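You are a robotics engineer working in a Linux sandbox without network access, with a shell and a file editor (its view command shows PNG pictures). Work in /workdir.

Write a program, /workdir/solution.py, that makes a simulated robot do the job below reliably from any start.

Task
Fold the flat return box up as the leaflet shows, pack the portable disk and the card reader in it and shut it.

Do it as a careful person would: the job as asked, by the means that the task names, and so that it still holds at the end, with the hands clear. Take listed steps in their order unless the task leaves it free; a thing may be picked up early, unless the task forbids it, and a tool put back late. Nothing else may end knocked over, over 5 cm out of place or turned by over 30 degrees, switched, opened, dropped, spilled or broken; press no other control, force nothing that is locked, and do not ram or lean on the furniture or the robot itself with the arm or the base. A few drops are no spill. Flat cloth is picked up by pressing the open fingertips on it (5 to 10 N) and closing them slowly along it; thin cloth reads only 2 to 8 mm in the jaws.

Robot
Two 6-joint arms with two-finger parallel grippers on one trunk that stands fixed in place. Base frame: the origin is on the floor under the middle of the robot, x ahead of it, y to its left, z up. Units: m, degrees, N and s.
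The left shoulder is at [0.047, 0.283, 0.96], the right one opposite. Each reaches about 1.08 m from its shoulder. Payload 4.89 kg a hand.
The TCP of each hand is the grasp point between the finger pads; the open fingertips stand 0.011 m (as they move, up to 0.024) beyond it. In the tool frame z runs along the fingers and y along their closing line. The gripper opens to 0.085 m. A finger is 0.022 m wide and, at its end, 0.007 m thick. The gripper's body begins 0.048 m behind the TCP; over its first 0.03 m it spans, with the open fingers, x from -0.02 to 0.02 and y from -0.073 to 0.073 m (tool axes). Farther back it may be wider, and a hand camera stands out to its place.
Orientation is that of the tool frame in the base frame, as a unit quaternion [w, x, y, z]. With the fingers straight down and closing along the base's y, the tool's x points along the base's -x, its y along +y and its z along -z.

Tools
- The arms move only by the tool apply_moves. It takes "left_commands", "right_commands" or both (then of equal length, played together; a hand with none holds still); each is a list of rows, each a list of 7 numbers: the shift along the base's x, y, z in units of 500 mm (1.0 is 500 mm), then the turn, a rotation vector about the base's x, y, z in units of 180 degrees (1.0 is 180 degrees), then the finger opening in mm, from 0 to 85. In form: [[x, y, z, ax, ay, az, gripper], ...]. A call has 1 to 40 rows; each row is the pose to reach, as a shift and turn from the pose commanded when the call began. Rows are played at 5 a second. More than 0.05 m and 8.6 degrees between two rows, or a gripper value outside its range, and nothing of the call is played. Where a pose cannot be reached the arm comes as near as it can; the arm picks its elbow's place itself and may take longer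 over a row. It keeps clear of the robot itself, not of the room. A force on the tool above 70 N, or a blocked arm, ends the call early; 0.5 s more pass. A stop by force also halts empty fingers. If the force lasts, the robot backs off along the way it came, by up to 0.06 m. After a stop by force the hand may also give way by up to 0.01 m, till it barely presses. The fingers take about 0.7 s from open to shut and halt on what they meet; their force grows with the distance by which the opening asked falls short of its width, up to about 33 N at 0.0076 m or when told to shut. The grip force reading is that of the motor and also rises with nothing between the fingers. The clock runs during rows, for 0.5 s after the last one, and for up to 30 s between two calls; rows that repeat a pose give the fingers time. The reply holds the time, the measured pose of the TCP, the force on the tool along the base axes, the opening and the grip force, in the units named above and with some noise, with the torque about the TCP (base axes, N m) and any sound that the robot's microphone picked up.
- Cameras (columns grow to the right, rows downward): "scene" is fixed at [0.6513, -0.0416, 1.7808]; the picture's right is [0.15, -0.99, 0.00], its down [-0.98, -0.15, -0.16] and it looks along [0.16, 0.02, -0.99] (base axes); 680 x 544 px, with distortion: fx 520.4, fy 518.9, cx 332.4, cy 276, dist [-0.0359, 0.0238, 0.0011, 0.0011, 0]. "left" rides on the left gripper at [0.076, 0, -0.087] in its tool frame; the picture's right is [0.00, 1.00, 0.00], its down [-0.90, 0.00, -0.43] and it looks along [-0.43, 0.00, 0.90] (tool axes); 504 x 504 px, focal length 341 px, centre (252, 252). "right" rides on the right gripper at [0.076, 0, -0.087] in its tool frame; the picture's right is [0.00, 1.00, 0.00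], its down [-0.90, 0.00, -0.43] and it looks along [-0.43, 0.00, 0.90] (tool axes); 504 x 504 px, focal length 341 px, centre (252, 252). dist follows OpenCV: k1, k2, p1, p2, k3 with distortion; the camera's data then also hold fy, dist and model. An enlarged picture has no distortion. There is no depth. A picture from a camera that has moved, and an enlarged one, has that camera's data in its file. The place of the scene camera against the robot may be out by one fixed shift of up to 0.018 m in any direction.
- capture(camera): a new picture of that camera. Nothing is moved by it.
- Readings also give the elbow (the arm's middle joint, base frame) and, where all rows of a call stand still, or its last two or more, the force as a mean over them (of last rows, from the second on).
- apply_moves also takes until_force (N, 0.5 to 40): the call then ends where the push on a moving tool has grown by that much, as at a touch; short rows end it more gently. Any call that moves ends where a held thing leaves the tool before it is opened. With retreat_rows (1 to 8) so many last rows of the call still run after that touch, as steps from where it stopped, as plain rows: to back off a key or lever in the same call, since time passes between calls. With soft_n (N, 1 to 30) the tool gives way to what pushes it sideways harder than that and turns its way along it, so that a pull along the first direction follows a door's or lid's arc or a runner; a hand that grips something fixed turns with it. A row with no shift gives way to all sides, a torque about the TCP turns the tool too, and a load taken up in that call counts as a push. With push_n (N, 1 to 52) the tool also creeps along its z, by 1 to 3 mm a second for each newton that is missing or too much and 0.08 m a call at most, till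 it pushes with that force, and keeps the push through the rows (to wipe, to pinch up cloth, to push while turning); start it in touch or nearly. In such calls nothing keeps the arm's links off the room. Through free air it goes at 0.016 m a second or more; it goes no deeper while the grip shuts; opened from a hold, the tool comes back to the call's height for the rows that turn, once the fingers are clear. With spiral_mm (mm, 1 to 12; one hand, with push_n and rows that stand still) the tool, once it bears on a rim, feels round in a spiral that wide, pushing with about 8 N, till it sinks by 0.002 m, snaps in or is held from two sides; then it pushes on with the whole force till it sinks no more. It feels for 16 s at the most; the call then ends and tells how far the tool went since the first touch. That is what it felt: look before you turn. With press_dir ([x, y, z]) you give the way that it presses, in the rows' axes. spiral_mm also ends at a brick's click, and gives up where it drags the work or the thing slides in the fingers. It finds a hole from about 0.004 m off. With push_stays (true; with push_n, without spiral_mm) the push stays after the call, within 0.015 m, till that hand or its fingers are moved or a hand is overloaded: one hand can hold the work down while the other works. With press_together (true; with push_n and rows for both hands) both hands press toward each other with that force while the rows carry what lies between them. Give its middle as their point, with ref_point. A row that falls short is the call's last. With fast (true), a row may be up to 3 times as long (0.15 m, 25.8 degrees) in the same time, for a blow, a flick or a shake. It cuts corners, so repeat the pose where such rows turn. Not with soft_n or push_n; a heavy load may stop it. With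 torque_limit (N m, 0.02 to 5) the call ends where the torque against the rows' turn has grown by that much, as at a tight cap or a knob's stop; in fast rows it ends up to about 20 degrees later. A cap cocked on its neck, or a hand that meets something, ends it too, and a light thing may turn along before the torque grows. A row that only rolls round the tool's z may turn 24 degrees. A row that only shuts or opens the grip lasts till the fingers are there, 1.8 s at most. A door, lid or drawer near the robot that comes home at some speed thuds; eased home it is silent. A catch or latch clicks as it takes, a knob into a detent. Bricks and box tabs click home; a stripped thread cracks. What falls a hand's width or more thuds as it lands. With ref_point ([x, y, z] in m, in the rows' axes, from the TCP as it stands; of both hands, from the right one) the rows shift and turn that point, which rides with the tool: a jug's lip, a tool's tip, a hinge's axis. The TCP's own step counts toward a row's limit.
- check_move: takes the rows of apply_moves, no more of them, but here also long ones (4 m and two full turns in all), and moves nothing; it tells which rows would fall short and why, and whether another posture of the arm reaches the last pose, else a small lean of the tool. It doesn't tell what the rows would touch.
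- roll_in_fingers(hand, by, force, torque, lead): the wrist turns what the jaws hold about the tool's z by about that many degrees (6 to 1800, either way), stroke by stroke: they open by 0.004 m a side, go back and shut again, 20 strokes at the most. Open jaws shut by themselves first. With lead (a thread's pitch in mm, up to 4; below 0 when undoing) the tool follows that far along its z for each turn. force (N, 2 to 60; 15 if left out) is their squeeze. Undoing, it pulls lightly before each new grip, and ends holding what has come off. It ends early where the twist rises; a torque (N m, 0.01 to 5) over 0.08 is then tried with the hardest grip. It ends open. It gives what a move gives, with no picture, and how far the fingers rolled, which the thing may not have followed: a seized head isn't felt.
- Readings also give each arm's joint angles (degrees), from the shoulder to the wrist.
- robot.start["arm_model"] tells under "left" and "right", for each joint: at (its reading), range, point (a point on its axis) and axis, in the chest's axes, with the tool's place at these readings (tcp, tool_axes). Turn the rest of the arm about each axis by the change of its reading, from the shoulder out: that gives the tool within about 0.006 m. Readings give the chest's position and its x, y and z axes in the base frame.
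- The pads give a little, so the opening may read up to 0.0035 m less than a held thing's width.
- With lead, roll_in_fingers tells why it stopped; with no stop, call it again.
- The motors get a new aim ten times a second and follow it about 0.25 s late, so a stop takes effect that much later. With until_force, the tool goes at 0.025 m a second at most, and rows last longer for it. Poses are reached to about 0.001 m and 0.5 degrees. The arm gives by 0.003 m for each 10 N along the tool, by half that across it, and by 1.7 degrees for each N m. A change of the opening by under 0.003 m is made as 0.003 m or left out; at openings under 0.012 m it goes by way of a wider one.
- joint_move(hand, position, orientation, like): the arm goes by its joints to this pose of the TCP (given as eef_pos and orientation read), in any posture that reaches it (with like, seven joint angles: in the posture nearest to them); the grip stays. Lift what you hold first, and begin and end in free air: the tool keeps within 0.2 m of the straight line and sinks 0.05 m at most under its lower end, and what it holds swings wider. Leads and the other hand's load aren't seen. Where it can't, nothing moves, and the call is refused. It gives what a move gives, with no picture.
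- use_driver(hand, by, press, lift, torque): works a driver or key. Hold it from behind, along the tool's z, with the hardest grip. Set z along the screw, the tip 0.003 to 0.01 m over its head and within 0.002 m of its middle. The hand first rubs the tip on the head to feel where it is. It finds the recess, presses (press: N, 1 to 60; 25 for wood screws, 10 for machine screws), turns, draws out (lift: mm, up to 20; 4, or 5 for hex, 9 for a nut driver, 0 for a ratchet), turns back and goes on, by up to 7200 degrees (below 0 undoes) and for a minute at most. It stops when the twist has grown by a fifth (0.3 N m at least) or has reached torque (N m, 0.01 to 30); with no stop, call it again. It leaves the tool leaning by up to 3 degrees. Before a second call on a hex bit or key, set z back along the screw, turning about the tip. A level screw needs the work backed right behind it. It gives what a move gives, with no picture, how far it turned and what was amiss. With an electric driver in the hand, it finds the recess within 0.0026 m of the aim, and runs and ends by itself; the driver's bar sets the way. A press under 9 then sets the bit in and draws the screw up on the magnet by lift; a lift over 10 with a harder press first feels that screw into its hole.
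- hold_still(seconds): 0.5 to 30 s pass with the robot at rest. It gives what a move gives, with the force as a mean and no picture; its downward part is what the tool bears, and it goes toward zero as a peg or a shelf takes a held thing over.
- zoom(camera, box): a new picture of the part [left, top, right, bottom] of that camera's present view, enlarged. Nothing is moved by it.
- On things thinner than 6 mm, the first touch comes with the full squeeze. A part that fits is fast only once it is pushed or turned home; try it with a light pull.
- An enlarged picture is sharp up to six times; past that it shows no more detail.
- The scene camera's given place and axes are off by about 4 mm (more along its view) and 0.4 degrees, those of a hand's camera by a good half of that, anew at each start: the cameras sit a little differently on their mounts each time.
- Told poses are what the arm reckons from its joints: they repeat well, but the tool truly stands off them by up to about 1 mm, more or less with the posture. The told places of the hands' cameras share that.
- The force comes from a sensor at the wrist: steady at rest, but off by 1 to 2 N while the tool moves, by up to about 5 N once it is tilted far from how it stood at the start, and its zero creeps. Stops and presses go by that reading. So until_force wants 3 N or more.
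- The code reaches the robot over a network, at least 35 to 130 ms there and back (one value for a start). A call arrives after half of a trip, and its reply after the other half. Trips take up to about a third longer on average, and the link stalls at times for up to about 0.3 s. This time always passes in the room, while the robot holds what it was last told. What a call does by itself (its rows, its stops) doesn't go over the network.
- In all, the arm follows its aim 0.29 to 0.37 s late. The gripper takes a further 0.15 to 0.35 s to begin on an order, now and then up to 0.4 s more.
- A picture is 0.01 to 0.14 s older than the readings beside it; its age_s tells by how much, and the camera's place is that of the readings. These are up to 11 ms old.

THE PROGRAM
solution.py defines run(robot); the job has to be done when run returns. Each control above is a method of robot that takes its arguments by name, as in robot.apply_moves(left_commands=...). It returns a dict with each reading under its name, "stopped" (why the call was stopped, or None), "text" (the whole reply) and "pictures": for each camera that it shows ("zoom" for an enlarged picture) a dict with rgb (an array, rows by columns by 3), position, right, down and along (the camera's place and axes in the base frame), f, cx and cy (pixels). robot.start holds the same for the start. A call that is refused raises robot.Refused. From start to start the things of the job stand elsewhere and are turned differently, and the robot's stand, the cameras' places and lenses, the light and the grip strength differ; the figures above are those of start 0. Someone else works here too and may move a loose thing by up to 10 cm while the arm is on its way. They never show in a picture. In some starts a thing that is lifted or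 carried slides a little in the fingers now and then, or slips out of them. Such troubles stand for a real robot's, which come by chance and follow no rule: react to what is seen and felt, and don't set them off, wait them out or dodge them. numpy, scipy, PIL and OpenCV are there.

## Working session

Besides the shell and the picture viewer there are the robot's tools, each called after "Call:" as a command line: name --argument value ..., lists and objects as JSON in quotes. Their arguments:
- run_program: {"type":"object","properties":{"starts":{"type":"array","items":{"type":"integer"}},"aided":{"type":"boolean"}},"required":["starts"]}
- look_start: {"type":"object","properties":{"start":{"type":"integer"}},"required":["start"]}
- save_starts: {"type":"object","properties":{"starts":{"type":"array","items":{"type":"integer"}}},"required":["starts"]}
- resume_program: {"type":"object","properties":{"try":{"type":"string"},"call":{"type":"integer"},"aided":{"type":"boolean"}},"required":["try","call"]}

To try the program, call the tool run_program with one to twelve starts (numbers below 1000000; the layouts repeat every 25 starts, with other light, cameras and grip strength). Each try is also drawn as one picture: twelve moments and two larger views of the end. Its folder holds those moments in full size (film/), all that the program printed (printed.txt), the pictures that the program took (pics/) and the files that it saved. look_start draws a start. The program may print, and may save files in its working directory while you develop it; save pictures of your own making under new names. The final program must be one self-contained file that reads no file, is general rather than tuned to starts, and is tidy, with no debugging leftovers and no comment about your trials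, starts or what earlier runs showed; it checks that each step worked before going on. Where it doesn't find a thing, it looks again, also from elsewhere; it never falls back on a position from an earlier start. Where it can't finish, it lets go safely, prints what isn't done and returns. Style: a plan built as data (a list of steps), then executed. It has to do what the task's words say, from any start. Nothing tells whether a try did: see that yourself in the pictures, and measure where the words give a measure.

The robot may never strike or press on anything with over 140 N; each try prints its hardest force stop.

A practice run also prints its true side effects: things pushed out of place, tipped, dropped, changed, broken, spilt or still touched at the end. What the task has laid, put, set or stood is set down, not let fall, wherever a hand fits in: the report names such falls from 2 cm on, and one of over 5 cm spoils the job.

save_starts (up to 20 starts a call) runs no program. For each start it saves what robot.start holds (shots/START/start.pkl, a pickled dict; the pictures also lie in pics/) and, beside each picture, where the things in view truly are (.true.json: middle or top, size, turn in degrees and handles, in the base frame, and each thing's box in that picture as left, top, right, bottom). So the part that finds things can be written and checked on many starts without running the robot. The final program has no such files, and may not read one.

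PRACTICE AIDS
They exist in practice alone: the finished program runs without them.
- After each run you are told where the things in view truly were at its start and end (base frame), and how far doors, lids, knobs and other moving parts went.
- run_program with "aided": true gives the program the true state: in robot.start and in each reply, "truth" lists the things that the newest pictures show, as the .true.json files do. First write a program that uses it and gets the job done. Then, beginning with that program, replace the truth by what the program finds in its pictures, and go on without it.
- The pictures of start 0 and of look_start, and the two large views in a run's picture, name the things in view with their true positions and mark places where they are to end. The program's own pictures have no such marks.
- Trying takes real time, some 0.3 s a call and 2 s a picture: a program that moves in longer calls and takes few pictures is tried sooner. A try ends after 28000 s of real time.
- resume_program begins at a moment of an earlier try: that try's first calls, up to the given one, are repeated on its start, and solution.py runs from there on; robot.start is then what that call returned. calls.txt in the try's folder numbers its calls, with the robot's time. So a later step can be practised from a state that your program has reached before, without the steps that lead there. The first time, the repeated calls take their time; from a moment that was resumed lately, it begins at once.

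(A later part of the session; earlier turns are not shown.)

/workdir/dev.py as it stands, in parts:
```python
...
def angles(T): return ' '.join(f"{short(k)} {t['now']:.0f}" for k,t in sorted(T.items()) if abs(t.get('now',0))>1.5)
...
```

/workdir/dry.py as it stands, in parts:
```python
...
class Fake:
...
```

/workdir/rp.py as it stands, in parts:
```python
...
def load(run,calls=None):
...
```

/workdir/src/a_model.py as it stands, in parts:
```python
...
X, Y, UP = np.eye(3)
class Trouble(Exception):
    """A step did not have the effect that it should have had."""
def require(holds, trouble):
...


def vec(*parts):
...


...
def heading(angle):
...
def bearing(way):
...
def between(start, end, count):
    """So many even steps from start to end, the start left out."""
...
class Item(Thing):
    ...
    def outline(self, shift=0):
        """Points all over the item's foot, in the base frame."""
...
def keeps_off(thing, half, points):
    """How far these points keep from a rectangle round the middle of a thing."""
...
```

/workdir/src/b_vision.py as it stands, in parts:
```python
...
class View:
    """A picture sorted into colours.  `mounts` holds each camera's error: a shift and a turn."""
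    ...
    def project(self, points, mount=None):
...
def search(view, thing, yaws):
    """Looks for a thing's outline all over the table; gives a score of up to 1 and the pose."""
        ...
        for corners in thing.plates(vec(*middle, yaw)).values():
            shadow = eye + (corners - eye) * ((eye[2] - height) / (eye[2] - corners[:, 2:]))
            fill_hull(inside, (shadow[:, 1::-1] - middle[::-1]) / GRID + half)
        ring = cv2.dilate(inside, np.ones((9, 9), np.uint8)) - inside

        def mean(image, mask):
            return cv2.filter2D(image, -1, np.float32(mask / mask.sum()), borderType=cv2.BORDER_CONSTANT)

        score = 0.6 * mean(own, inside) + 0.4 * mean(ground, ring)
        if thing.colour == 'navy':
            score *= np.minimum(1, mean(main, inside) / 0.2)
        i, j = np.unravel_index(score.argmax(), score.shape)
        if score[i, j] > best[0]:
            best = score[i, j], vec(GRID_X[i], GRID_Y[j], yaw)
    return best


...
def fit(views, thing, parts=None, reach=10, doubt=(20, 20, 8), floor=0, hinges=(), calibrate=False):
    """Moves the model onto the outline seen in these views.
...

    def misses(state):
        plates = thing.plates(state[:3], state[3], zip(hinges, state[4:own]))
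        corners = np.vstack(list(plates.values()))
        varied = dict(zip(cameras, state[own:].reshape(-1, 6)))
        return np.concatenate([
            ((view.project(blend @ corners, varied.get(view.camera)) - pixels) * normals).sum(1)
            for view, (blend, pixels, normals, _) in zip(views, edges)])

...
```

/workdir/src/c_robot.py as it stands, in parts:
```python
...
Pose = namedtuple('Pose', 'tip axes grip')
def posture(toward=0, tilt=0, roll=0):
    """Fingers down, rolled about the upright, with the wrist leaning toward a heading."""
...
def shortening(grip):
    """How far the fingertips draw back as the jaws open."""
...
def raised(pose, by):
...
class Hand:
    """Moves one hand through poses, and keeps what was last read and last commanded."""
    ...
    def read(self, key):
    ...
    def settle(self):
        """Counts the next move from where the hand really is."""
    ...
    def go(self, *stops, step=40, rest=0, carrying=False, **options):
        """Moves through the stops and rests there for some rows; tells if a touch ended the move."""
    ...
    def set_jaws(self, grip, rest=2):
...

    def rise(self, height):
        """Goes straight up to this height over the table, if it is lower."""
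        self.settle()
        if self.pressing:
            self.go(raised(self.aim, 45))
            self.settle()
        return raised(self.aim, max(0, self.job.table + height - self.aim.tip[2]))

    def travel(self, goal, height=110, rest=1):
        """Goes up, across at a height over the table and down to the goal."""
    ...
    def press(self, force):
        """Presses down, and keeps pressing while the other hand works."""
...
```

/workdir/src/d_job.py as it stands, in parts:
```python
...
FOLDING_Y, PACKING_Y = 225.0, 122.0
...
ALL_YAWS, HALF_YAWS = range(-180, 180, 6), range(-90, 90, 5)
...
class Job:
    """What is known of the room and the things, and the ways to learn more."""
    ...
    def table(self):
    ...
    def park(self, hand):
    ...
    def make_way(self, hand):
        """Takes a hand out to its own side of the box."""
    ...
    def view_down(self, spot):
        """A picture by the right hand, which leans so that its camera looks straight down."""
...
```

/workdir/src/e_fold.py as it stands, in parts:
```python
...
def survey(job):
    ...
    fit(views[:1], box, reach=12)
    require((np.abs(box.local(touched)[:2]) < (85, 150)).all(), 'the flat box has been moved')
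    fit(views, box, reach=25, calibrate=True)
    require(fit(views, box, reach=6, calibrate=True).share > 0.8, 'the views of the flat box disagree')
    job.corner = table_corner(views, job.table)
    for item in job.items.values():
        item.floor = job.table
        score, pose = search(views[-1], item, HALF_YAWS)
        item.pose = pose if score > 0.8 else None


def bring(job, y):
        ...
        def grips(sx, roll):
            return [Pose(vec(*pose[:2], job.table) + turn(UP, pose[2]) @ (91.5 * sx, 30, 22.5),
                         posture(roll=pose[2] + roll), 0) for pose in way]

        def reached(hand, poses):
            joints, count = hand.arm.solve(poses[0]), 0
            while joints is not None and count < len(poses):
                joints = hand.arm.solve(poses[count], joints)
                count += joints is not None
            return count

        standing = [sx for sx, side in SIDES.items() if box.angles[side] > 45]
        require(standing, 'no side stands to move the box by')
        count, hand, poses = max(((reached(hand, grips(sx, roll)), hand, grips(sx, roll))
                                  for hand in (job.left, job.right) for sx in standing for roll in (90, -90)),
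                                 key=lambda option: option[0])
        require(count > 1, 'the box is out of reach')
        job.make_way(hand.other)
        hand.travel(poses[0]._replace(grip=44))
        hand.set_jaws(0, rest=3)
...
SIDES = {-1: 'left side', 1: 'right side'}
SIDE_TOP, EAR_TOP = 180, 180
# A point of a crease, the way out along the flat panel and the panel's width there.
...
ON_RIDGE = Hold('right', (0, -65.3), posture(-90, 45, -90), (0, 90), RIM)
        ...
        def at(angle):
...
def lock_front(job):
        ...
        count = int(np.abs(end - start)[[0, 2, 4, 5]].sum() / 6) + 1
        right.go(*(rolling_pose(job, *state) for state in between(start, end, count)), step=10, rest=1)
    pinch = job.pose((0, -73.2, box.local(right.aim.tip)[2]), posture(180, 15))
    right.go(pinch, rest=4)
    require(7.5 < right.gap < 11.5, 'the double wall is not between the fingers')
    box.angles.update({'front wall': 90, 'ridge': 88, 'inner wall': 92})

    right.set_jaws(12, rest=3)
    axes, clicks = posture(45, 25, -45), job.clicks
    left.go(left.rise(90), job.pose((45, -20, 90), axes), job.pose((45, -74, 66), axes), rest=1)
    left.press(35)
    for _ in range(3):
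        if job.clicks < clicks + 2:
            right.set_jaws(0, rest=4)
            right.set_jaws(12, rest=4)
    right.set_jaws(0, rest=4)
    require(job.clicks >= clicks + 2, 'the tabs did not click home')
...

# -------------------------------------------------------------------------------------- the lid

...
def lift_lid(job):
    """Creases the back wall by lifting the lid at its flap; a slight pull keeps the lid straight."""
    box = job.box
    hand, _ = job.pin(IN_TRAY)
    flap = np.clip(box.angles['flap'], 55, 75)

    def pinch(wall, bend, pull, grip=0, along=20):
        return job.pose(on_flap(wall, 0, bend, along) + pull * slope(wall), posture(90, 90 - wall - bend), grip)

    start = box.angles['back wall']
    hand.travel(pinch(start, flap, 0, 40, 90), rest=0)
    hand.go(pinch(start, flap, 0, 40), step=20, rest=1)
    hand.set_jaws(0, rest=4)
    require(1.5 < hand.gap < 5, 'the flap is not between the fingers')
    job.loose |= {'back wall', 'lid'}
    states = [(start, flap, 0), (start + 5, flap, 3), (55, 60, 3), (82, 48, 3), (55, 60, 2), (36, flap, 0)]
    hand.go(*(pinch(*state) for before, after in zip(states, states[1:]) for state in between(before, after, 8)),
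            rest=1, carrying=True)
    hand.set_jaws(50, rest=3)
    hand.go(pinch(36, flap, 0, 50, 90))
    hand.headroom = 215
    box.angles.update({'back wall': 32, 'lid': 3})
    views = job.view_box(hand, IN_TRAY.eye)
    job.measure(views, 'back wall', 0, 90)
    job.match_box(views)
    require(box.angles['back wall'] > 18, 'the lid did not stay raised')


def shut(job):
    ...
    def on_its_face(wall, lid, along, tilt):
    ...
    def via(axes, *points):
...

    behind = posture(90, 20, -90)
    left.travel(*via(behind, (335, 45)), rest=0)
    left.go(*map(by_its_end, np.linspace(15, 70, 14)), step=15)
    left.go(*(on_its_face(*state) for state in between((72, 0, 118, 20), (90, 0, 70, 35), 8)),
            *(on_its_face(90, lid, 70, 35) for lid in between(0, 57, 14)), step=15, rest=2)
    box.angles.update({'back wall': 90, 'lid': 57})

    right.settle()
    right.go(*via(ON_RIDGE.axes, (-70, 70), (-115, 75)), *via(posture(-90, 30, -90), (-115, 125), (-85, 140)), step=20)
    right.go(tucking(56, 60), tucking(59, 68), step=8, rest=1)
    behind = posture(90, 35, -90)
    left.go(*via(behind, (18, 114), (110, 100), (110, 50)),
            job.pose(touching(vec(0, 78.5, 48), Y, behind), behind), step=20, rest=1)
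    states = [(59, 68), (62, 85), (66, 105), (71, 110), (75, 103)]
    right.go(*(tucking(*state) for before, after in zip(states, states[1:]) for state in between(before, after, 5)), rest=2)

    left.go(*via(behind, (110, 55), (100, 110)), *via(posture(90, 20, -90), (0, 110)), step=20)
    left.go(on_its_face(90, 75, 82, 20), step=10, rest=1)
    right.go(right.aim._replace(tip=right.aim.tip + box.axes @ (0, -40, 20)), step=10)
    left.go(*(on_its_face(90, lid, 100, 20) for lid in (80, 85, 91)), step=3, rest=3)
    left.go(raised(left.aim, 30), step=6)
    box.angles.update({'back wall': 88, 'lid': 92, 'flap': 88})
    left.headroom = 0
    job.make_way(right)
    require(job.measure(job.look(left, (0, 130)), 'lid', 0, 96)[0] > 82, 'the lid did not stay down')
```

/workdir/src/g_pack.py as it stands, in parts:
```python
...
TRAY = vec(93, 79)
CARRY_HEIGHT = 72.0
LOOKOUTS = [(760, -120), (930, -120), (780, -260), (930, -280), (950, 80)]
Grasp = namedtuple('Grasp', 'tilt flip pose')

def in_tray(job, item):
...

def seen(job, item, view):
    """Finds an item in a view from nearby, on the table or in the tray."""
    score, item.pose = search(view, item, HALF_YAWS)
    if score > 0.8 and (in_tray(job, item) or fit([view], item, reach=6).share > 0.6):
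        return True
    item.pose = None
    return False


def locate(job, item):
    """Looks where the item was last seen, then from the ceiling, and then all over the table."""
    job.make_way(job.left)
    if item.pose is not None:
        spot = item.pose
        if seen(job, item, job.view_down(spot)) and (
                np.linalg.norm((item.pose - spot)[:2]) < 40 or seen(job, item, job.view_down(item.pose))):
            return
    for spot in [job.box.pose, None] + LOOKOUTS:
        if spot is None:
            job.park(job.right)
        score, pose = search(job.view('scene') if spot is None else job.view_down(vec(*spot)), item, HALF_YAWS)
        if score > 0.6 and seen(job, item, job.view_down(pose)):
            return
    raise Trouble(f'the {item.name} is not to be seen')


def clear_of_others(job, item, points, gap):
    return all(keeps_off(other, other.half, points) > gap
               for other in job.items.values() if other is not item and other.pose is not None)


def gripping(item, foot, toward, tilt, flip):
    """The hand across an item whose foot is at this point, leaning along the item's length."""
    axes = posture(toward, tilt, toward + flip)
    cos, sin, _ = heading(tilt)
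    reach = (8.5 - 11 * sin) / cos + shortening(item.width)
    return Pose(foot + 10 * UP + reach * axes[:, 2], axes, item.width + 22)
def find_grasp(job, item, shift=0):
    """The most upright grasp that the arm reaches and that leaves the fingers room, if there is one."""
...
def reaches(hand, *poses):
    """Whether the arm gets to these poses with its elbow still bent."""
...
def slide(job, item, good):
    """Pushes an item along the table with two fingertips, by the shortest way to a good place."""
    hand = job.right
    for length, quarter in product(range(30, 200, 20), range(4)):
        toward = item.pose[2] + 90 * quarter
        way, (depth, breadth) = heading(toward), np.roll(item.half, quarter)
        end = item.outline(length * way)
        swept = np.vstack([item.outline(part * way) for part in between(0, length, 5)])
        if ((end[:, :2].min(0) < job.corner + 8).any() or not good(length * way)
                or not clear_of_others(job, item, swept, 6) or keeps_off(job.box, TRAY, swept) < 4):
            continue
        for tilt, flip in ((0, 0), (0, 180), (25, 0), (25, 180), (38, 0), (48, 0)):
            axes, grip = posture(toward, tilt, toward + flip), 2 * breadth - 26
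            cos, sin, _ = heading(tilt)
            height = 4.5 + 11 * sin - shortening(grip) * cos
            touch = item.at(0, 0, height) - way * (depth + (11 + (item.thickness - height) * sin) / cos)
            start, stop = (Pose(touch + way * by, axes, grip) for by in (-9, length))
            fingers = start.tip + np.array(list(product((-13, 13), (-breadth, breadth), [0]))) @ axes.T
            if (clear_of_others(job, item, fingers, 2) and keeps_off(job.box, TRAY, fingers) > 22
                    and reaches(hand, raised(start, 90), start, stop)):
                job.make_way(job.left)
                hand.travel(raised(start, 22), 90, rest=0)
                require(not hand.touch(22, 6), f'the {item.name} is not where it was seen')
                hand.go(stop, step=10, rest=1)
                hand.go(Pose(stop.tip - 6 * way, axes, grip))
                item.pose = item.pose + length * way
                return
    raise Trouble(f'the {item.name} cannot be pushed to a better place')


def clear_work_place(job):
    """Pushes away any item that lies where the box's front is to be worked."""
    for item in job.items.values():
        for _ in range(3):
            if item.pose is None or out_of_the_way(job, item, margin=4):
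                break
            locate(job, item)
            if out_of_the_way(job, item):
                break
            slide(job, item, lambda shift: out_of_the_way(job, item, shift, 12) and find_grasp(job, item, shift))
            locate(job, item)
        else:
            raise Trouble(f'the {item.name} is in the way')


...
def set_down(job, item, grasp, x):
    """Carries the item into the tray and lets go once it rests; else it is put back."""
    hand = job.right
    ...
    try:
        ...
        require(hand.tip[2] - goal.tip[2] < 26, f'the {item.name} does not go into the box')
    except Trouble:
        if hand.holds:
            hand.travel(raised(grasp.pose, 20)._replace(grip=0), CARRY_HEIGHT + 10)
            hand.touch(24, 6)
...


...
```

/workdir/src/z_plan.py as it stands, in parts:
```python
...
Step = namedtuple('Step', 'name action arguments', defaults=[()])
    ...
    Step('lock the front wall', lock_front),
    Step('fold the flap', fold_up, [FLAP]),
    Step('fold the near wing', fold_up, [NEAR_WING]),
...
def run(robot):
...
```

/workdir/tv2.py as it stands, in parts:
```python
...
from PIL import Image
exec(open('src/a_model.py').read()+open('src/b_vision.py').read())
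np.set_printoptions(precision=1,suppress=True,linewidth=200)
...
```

```bash
cd /workdir; python3 - <<'E'
s=open('src/g_pack.py').read()
a=s.index("def seen(job"); b=s.index("def clear_of_others")
s=s[:a]+'''def seen(job, item, view):
    """Finds an item in a view from nearby, on the table or in the tray."""
    score, item.pose = search(view, item, HALF_YAWS)
    if score > SURE and (in_tray(job, item) or fit([view], item, reach=6).share > 0.6):
        return True
    item.pose = None
    return False


def found_near(job, item, spot):
    """Looks at a spot, and again from right above the item if that shows off to one side."""
    for _ in range(3):
        if not seen(job, item, job.view_down(spot)):
            return False
        if np.linalg.norm((item.pose - spot)[:2]) < 40:
            break
        spot = item.pose
    return True


def locate(job, item):
    """Looks where the item was last seen, then from the ceiling, and then all over the table."""
    job.make_way(job.left)
    if item.pose is not None and found_near(job, item, item.pose):
        return
    for spot in [None, job.box.pose] + LOOKOUTS:
        if spot is None:
            job.park(job.right)
            job.park(job.left)
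        score, pose = search(job.view('scene') if spot is None else job.view_down(vec(*spot)), item, HALF_YAWS)
        if score > LIKELY and found_near(job, item, pose):
            return
    raise Trouble(f'the {item.name} is not to be seen')


'''+s[b:]
s=s.replace("CARRY_HEIGHT = 72.0\n","CARRY_HEIGHT = 72.0\nSURE, LIKELY = 0.68, 0.45\n")
a=s.index("    hand = job.right\n    for length, quarter"); b=s.index("def clear_work_place")
s=s[:a]+'''    hand, middle, grip = job.right, item.at(0, 0, 0), 24
    homeward = bearing(hand.arm.points[0] - middle)
    square = product(range(30, 200, 20), item.pose[2] + np.arange(0, 360, 90))
    aslant = product(range(50, 260, 20), homeward + vec(0, -25, 25, -50, 50, 90))
    for length, toward in [*square, *aslant]:
        way = heading(toward)
        swept = np.vstack([item.outline(part * way) for part in between(0, length, 6)])
        if ((item.outline(length * way)[:, :2].min(0) < job.corner + 8).any()
                or not clear_of_others(job, item, swept, 6) or keeps_off(job.box, TRAY, swept) < 4
                or not good(length * way)):
            continue
        depth = ((middle - item.outline()) @ way).max()
        for tilt, flip in ((0, 0), (0, 180), (25, 0), (25, 180), (38, 0), (48, 0), (56, 0)):
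            axes = posture(toward, tilt, toward + flip)
            cos, sin, _ = heading(tilt)
            height = 4.5 + 11 * sin - shortening(grip) * cos
            touch = middle + height * UP - way * (depth + (11 + (item.thickness - height) * sin) / cos)
            start, stop = (Pose(touch + way * by, axes, grip) for by in (-9, length))
            fingers = start.tip + np.array(list(product((-13, 13), (-24, 24), [0]))) @ axes.T
            if (clear_of_others(job, item, fingers, 2) and keeps_off(job.box, TRAY, fingers) > 22
                    and reaches(hand, raised(start, 90), start, stop)):
                job.make_way(job.left)
                hand.travel(raised(start, 22), 90, rest=0)
                require(not hand.touch(22, 6), f'the {item.name} is not where it was seen')
                hand.go(stop, step=10, rest=1)
                hand.go(Pose(stop.tip - 6 * way, axes, grip))
                item.pose = item.pose + length * way
                return
    raise Trouble(f'the {item.name} cannot be pushed to a better place')


'''+s[b:]
s=s.replace("""    except Trouble:
        if hand.holds:""","""    except Trouble:
        hand.set_jaws(0, rest=3)
        if hand.holds:""")
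open('src/g_pack.py','w').write(s)

s=open('src/b_vision.py').read()
s=s.replace("""        score = 0.6 * mean(own, inside) + 0.4 * mean(ground, ring)
""","""        within, around = mean(own, inside), mean(ground, ring)
        score = 0.6 * within + 0.4 * around if thing.colour == 'card' else within * around
""")
s=s.replace("""((view.project(blend @ corners, varied.get(view.camera)) - pixels) * normals).sum(1)
            for view, (blend, pixels, normals, _) in zip(views, edges)])""","""((view.project(blend @ corners, varied.get(view.camera)) - pixels) * normals).sum(1) / unit
            for view, unit, (blend, pixels, normals, _) in zip(views, units, edges)])""")
s=s.replace("""
    def misses(state):""","""    # Misses count in pixels, but from close by in steps of 0.8 mm.
    units = [max(1, 0.8 * view.focal[0] / np.linalg.norm(thing.at(0, 0, 0) - view.position)) for view in views]

    def misses(state):""")
open('src/b_vision.py','w').write(s)

s=open('src/c_robot.py').read()
s=s.replace('''    def rise(self, height):
        """Goes straight up to this height over the table, if it is lower."""
        self.settle()
        if self.pressing:
            self.go(raised(self.aim, 45))
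            self.settle()
''','''    def ease_off(self, by=45):
        """Ends a press; the hand's aim lies deeper than the hand until it is clear."""
        self.settle()
        if self.pressing:
            self.go(raised(self.aim, by), rest=1)
            self.settle()

    def rise(self, height):
        """The pose straight above, at this height over the table if the hand is lower."""
        self.ease_off()
''')
open('src/c_robot.py','w').write(s)

s=open('src/e_fold.py').read()
s=s.replace("item.pose = pose if score > 0.8 else None","item.pose = pose if score > SURE else None")
s=s.replace("""    right.settle()
    right.go(*via(ON_RIDGE.axes, (-70, 70), (-115, 75)), *via(posture(-90, 30, -90), (-115, 125), (-85, 140)), step=20)
""","""    right.ease_off(22)
    right.go(*via(ON_RIDGE.axes, (-115, 75)), *via(posture(-90, 30, -90), (-115, 125), (-85, 130)), step=20)
""")
s=s.replace("""    left.go(on_its_face(90, 75, 82, 20), step=10, rest=1)
""","""    require(not left.go(on_its_face(90, 75, 82, 20), step=5, rest=1, until_force=14), 'the flap did not go in')
""")
s=s.replace("""    left.go(*(on_its_face(90, lid, 100, 20) for lid in (80, 85, 91)), step=3, rest=3)
""","""    left.go(*(on_its_face(90, lid, 100, 20) for lid in (80, 85, 91)), step=3, rest=3, until_force=25)
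""")
s=s.replace("    left.headroom = 0\n","").replace("hand.headroom = 215","hand.headroom = 230")
s=s.replace("SIDE_TOP, EAR_TOP = 180, 180","SIDE_TOP, EAR_TOP = 180, 188")
s=s.replace("(91.5 * sx, 30, 22.5)","(91.5 * sx, 0, 22.5)")
s=s.replace("if box.angles[side] > 45]","if box.angles[side] > 45 and box.angles['lid'] < 70]")
a=s.index("    axes, clicks = posture(45, 25, -45), job.clicks"); b=s.index("# -------------------------------------------------------------------------------------- the lid")
s=s[:a]+'''    axes = posture(45, 25, -45)
    left.go(left.rise(90), job.pose((45, -20, 90), axes), job.pose((45, -74, 66), axes), rest=1)
    left.press(35)
    for _ in range(3):
        if job.clicks < 2:
            right.set_jaws(0, rest=4)
            right.set_jaws(12, rest=4)
    require(job.clicks >= 2, 'the tabs did not click home')
    right.set_jaws(30)
    left.go(left.rise(100), job.pose((45, 60, 150), axes))
    for side in SIDES.values():
        box.angles.update({side: 89, side.replace('side', 'front ear'): 90})
    job.loose.clear()


'''+s[b:]
open('src/e_fold.py','w').write(s)
s=open('src/z_plan.py').read()
s=s.replace("""    Step('fold the flap'""","""    Step('bring the lid within reach', bring, [PACKING_Y]),
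    Step('fold the flap'""")
open('src/z_plan.py','w').write(s)
E
cat > t2.py <<'E'
exec(open('rp.py').read())
from multiprocessing import Pool
def one(run):
    out=[]
    for n,c,v,t,job in load(run):
        if c=='left' or job.corner is None and c!='scene': continue
        if c=='right' and v.axes[2,2]>-0.985: continue
        for k,it in job.items.items():
            it.floor=740; s,p=search(v,it,HALF_YAWS)
            ok=k in t and p is not None and np.linalg.norm(p[:2]-1000*np.array(t[k]['centre'][:2]))<20
            out.append((k[:4],c,'hit' if ok else 'MISS' if k in t else 'false','tray' if ok and t[k]['centre'][2]>0.75 else '',round(float(s),2),run[:3]+run[9:],n))
    return out
R=sum(Pool(4).map(one,[d[5:] for d in glob.glob('runs/04[14]*')]),[])
for key in sorted({r[:4] for r in R}):
    L=sorted(r[4:] for r in R if r[:4]==key)
    print(key,len(L),L[:4] if key[2]=='hit' else L[-4:])
E
nproc; time python3 t2.py
```

```text
2
('card', 'right', 'MISS', '') 15 [(0.43, '04416', 255), (0.43, '0448', 278), (0.46, '0441', 256), (0.46, '04416', 266)]
('card', 'right', 'false', '') 7 [(0.42, '04423', 282), (0.42, '04423', 286), (0.43, '04423', 274), (0.43, '04423', 290)]
('card', 'right', 'hit', '') 24 [(0.5, '0414', 205), (0.52, '0444', 261), (0.61, '0449', 275), (0.64, '0449', 281)]
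('card', 'right', 'hit', 'tray') 4 [(0.91, '0414', 235), (0.95, '0444', 291), (0.95, '0449', 294), (0.96, '0441', 286)]
('card', 'scene', 'MISS', '') 1 [(0.6, '04423', 3)]
('card', 'scene', 'false', '') 3 [(0.6, '04423', 22), (0.61, '04423', 259), (0.61, '04423', 288)]
('card', 'scene', 'hit', '') 19 [(0.89, '0448', 3), (0.89, '0448', 20), (0.91, '04118', 3), (0.91, '04118', 20)]
('card', 'scene', 'hit', 'tray') 3 [(0.89, '0441', 377), (0.9, '0444', 382), (0.91, '0414', 255)]
('port', 'right', 'MISS', '') 17 [(0.03, '0448', 310), (0.13, '04423', 294), (0.18, '0449', 283), (0.33, '04122', 99)]
('port', 'right', 'hit', '') 11 [(0.52, '04122', 105), (0.61, '0449', 103), (0.66, '04423', 261), (0.67, '04423', 263)]
('port', 'right', 'hit', 'tray') 22 [(0.25, '04423', 290), (0.26, '04423', 282), (0.72, '04423', 286), (0.77, '04416', 266)]
('port', 'scene', 'MISS', '') 3 [(0.0, '04423', 3), (0.0, '04423', 259), (0.0, '04423', 288)]
('port', 'scene', 'false', '') 1 [(0.0, '04423', 22)]
('port', 'scene', 'hit', '') 19 [(0.81, '0441', 3), (0.81, '0441', 20), (0.84, '0449', 20), (0.85, '0410', 3)]
('port', 'scene', 'hit', 'tray') 3 [(0.6, '0444', 382), (0.62, '0414', 255), (0.69, '0441', 377)]
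real	2m7.762s
user	3m49.897s
sys	0m1.098s
```

```bash
cd /workdir; sed -i 's/^SURE, LIKELY = .*/SURE, LIKELY = 0.58, 0.48/' src/g_pack.py; sed -i 's/item.pose = pose if score > SURE else None/item.pose = pose if score > 0.7 else None/' src/e_fold.py
cat > t2.py <<'E'
exec(open('rp.py').read())
import re
from multiprocessing import Pool
def one(run):
    out=[]; L={int(m[1]):m[2] for m in re.finditer(r'\[(\d+)\] seen (\w+ \w+) \[',open(f'runs/{run}/log.txt').read())}
    for n,c,v,t,job in load(run,L or [-1]):
        it=job.items[L[n]]; s,it.pose=search(v,it,HALF_YAWS); tray=in_tray(job,it)
        out.append((L[n][:4],bool(tray),round(float(s),2),0 if tray else round(float(fit([v],it,reach=6).share),2)))
    return out
R=sum(Pool(2).map(one,[d[5:] for d in glob.glob('runs/04[14]*')]),[])
for key in sorted({r[:2] for r in R}): print(key,sorted(r[2:] for r in R if r[:2]==key))
for n,c,v,t,job in load('044_start8',[289]): print(fit([v],job.items['card reader'],reach=8))
E
python3 t2.py
cat > mc.py <<'E'
import sys; sys.argv=['x']
exec(open('dry.py').read())
slide=_sl
rng=np.random.default_rng(1); d=pickle.load(open('shots/23/start.pkl','rb')); r=Fake(d); job=Job(r)
job.corner=vec(603,-400); job.box.pose=job.work_pose=vec(765,122,0)
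Hand.go=lambda h,*a,**k:False; Hand.travel=lambda *a,**k:None; Hand.touch=lambda *a,**k:False
it=job.items['portable disk']; it.floor=740; n=0; t0=time.time()
for k in range(250):
    it.pose=vec(rng.uniform(660,1120),rng.uniform(-340,30),rng.uniform(-90,90)); p=it.pose.copy()
    if keeps_off(job.box,TRAY,it.outline())<0: continue
    if find_grasp(job,it): continue
    n+=1
    try: slide(job,it,lambda s:find_grasp(job,it,s) and find_grasp(job,it,0.75*s))
    except Trouble: print('fail',p,round(np.linalg.norm(p[:2]-job.right.arm.points[0][:2])))
print(n,time.time()-t0)
E
python3 mc.py
```

```text
('card', False) [(0.71, 0.98), (0.9, 0.98), (0.9, 1.0), (0.9, 1.0), (0.9, 1.0), (0.91, 0.94), (0.91, 1.0), (0.92, 1.0), (0.93, 1.0), (0.94, 0.85), (0.94, 0.86), (0.94, 0.9), (0.94, 1.0), (0.95, 0.85), (0.95, 0.87), (0.95, 0.92), (0.95, 1.0)]
('card', True) [(0.91, 0), (0.94, 0), (0.95, 0), (0.96, 0)]
('port', False) [(0.67, 1.0), (0.71, 0.98), (0.71, 1.0), (0.71, 1.0), (0.73, 1.0), (0.8, 0.98), (0.81, 1.0)]
('port', True) [(0.77, 0), (0.79, 0), (0.8, 0), (0.83, 0), (0.83, 0), (0.84, 0), (0.85, 0), (0.85, 0), (0.86, 0), (0.87, 0), (0.88, 0), (0.89, 0), (0.89, 0), (0.9, 0)]
Fit(share=np.float64(0.8518518518518519), doubt=array([0.5, 0.4, 0.9]))
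fail [1096. -225.  -14.] 1055
fail [1102.  -72.    7.] 1099
fail [1056.  -16.   -5.] 1075
fail [1103. -284.   -3.] 1052
fail [1072. -184.   16.] 1039
fail [1040.  -12.   29.] 1062
fail [1059. -106.   56.] 1047
fail [1118. -250.  -44.] 1072
fail [1107.  -53.   52.] 1109
fail [1104. -191.  -37.] 1069
fail [1047. -196.   85.] 1012
fail [1076. -334.  -35.] 1020
fail [1120. -243.   63.] 1074
fail [1056.  -69.   18.] 1056
fail [1099.  -45.   31.] 1104
fail [1049.    7.  -86.] 1077
fail [1067. -223.  -86.] 1026
fail [1103.  -61.  -29.] 1103
fail [1062. -185.  -75.] 1029
fail [1086. -110.  -69.] 1072
fail [1031.  -49.   75.] 1040
fail [1105. -171.   61.] 1074
fail [1096. -100.   15.] 1084
fail [1080. -149.  -35.] 1055
fail [1034.    2.   30.] 1061
fail [1095.  -39.   86.] 1102
fail [1114. -190.  -36.] 1079
fail [994. -19. -81.] 1017
fail [1082.  -23.  -50.] 1096
fail [1069.   -5.   73.] 1091
fail [1070. -185.  -42.] 1037
fail [1088.  -17.  -66.] 1104
fail [1068.  -69.  -17.] 1068
fail [1116. -324.   59.] 1061
fail [1090.   -6.   39.] 1110
fail [1058.   -2.   24.] 1083
fail [1111.  -69.   59.] 1108
fail [1072. -239.   88.] 1028
fail [1097. -256.  -61.] 1050
fail [1056.    1.   78.] 1082
fail [1028.  -10.   86.] 1051
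fail [1051.  -77.  -54.] 1049
fail [1089. -175.   41.] 1058
fail [1095.  -42.  -39.] 1102
fail [1057. -286.   65.] 1006
fail [1117.   14.  -75.] 1143
63 355.4803054332733
```

```bash
cd /workdir; cat > mc2.py <<'E'
import sys; sys.argv=['x']
exec(open('dry.py').read())
d=pickle.load(open('shots/23/start.pkl','rb')); r=Fake(d); job=Job(r); h=job.right
b=h.arm.points[0]; print(h.arm.points, h.arm.limits)
for tilt in (0,25,38,48,56):
  for z in (750,840):
    out=[]
    for flip in (0,180):
        best=0
        for R in range(850,1250,5):
            p=Pose(vec(*(b[:2]+R*heading(15)[:2]),z),posture(195,tilt,195+flip),0)
            if reaches(h,p): best=R
        out.append(best)
    print(tilt,z,out)
E
python3 mc2.py
```

```text
[[  60. -420.  960.]
 [  23. -287.  960.]
 [ 133. -392. 1378.]
 [ 478. -297. 1218.]
 [ 444. -175. 1218.]
 [ 540. -148. 1118.]] [[-170.  -95.    2.  -66. -170. -175.]
 [ 170.  112.  164.  273.  170.  175.]]
0 750 [0, 915]
0 840 [0, 905]
25 750 [0, 1020]
25 840 [0, 1015]
38 750 [0, 1060]
38 840 [0, 1060]
48 750 [0, 1075]
48 840 [0, 1085]
56 750 [0, 1080]
56 840 [0, 1095]
```

```bash
cd /workdir; cat > mc.py <<'E'
import sys; sys.argv=['x']
exec(open('dry.py').read())
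slide=_sl
rng=np.random.default_rng(1)
Hand.go=lambda h,*a,**k:False; Hand.travel=lambda *a,**k:None; Hand.touch=lambda *a,**k:False
for s,name,pose in ((23,'card reader',(1009,-125,-66)),(18,'portable disk',(1008,-60,-59)),(19,'card reader',(960,-58,-71)),(21,'card reader',(994,-121,-47)),(17,'card reader',(961,-164,97)),(16,'card reader',(1024,-329,-61)),(7,'card reader',(960,-90,83)),(0,'card reader',(958,-103,65))):
    d=pickle.load(open(f'shots/{s}/start.pkl','rb')); r=Fake(d); job=Job(r)
    job.corner=_tc([View('scene',d['pictures']['scene'],{'scene':np.zeros(6)})],740); job.box.pose=job.work_pose=vec(np.clip(765,job.corner[0]+100,job.corner[0]+140),122,0)
    it=job.items[name]; it.floor=740; out=[]
    for k in range(8):
        it.pose=pose+rng.uniform(-1,1,3)*(4,4,1.5); p=it.pose.copy()
        g=find_grasp(job,it)
        if g: out.append(f'g{g.tilt}'); continue
        try: slide(job,it,lambda s:find_grasp(job,it,s) and find_grasp(job,it,0.75*s)); out.append(str((it.pose-p)[:2].round().astype(int).tolist()))
        except Trouble: out.append('FAIL')
    print(s,job.corner,*out)
E
time python3 mc.py; python3 dry.py 8 14 0 21 2>&1 | tail -30
```

```text
23 [ 597. -308.] [-101, -43] [-101, -44] [-100, -45] [-100, -45] [-101, -44] [-101, -44] [-100, -46] [-81, -39]
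18 [ 594. -302.] [-111, -67] [-93, -59] [-94, -57] [-110, -69] [-94, -56] [-93, -58] [-93, -58] [-94, -58]
19 [ 597. -302.] [-85, -30] [-85, -31] [-85, -31] [-110, 6] [-85, -30] [-85, -28] [-85, -31] [-85, -29]
21 [ 597. -242.] [-22, -21] [-21, -21] [-22, -21] [-22, -20] [-22, -21] [-22, -20] [-22, -20] [-22, -20]
17 [ 642. -305.] [-30, -3] [-30, -4] [-30, -4] [-30, -3] [-30, -3] [-30, -4] [-30, -3] [-30, -4]
16 [ 642. -398.] [-26, -15] [-26, -14] [-47, 17] [-47, 17] [-26, -15] [-26, -15] [-27, -14] [-47, 17]
7 [ 648. -305.] g35 g35 g35 g35 g25 g35 g35 g35
0 [ 657. -296.] g15 g15 g15 g15 g15 g15 g25 g15
start 8
  18 shut the box: t 643 pics 41 room 7 elbow 65 0 [] []
start 14
  18 shut the box: t 644 pics 41 room 7 elbow 70 0 [] []
start 0
  18 shut the box: t 606 pics 41 room 7 elbow 65 0 [] []
start 21
      slide card reader [ 994. -121.  -47.] -> [ 972. -141.  -47.]
  18 shut the box: t 625 pics 42 room 7 elbow 71 0 [] []
real	0m51.442s
user	0m50.478s
sys	0m0.318s
```

```bash
cd /workdir && ls && wc -l src/*.py && cat build.py && cat x1.py
```

```text
build.py
chk.py
col.py
dev.py
dry.py
e1.py
geo0.py
gp.py
lg.py
lib0.py
mc.py
mc2.py
mont.py
ops.py
pics
reach.py
rect.py
rp.py
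runs
shots
solution.py
src
start0
t1.py
t2.py
tab.py
tab2.py
tk.py
top.py
top_.py
tv.py
tv2.py
v
x1.py
x2.py
  152 src/a_model.py
  224 src/b_vision.py
  229 src/c_robot.py
  147 src/d_job.py
  369 src/e_fold.py
  213 src/g_pack.py
   46 src/z_plan.py
 1380 total
"""build.py [final] [from=RUN:STEP] [last=N] [loud=0] [stop=0] [extra=file]"""
import sys,glob,pickle,base64
o=dict(a.split('=') if '=' in a else (a,1) for a in sys.argv[1:])
src=''.join(open(f).read() for f in sorted(glob.glob('src/*.py')))
if 'final' not in o:
    STARTS={n:(lambda s:list(map(float,list(s['left_eef_pos'])+list(s['right_eef_pos']))))(pickle.load(open(f'shots/{n}/start.pkl','rb'))) for n in range(25)}
    state=model=''; first=call=0
    if 'from' in o:
        r,first=o['from'].split(':'); first=int(first); d=glob.glob(f'runs/{r}*')[0]
        call,st=pickle.load(open(d+'/states.pkl','rb'))[first]
        state=base64.b64encode(st).decode(); model=base64.b64encode(open(d+'/model.pkl','rb').read()).decode()
        print('resume',d,'call',call)
    src+=f"\nSTATE={state!r}\nMODEL={model!r}\nCALL0={call}\nFIRST={int(o.get('first',first))}\nLAST={o.get('last')}\nLOUD={o.get('loud',1)}\nSTOP={o.get('stop',1)}\nKEEP={o.get('keep',1)}\nEXTRA=None\nVAR={{}}\nTRACE={{}}\nSPLIT=99\nONLY={eval('['+o.get('only','')+']')}\nSTARTS={STARTS}\n"+open('dev.py').read()
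    if 'extra' in o: src+=open(o['extra']).read()
compile(src,'solution.py','exec'); open('solution.py','w').write(src)
VAR={4:dict(EAR_TOP=180),8:dict(EAR_TOP=190),9:dict(EAR_TOP=180),16:dict(EAR_TOP=190),23:dict(EAR_TOP=200),1:dict(EAR_TOP=185)}
TRACE={13:'bw lid lf iw wt lbe rbe'.split(),17:'bw lid lf llw rlw'.split()}
SPLIT=8
```

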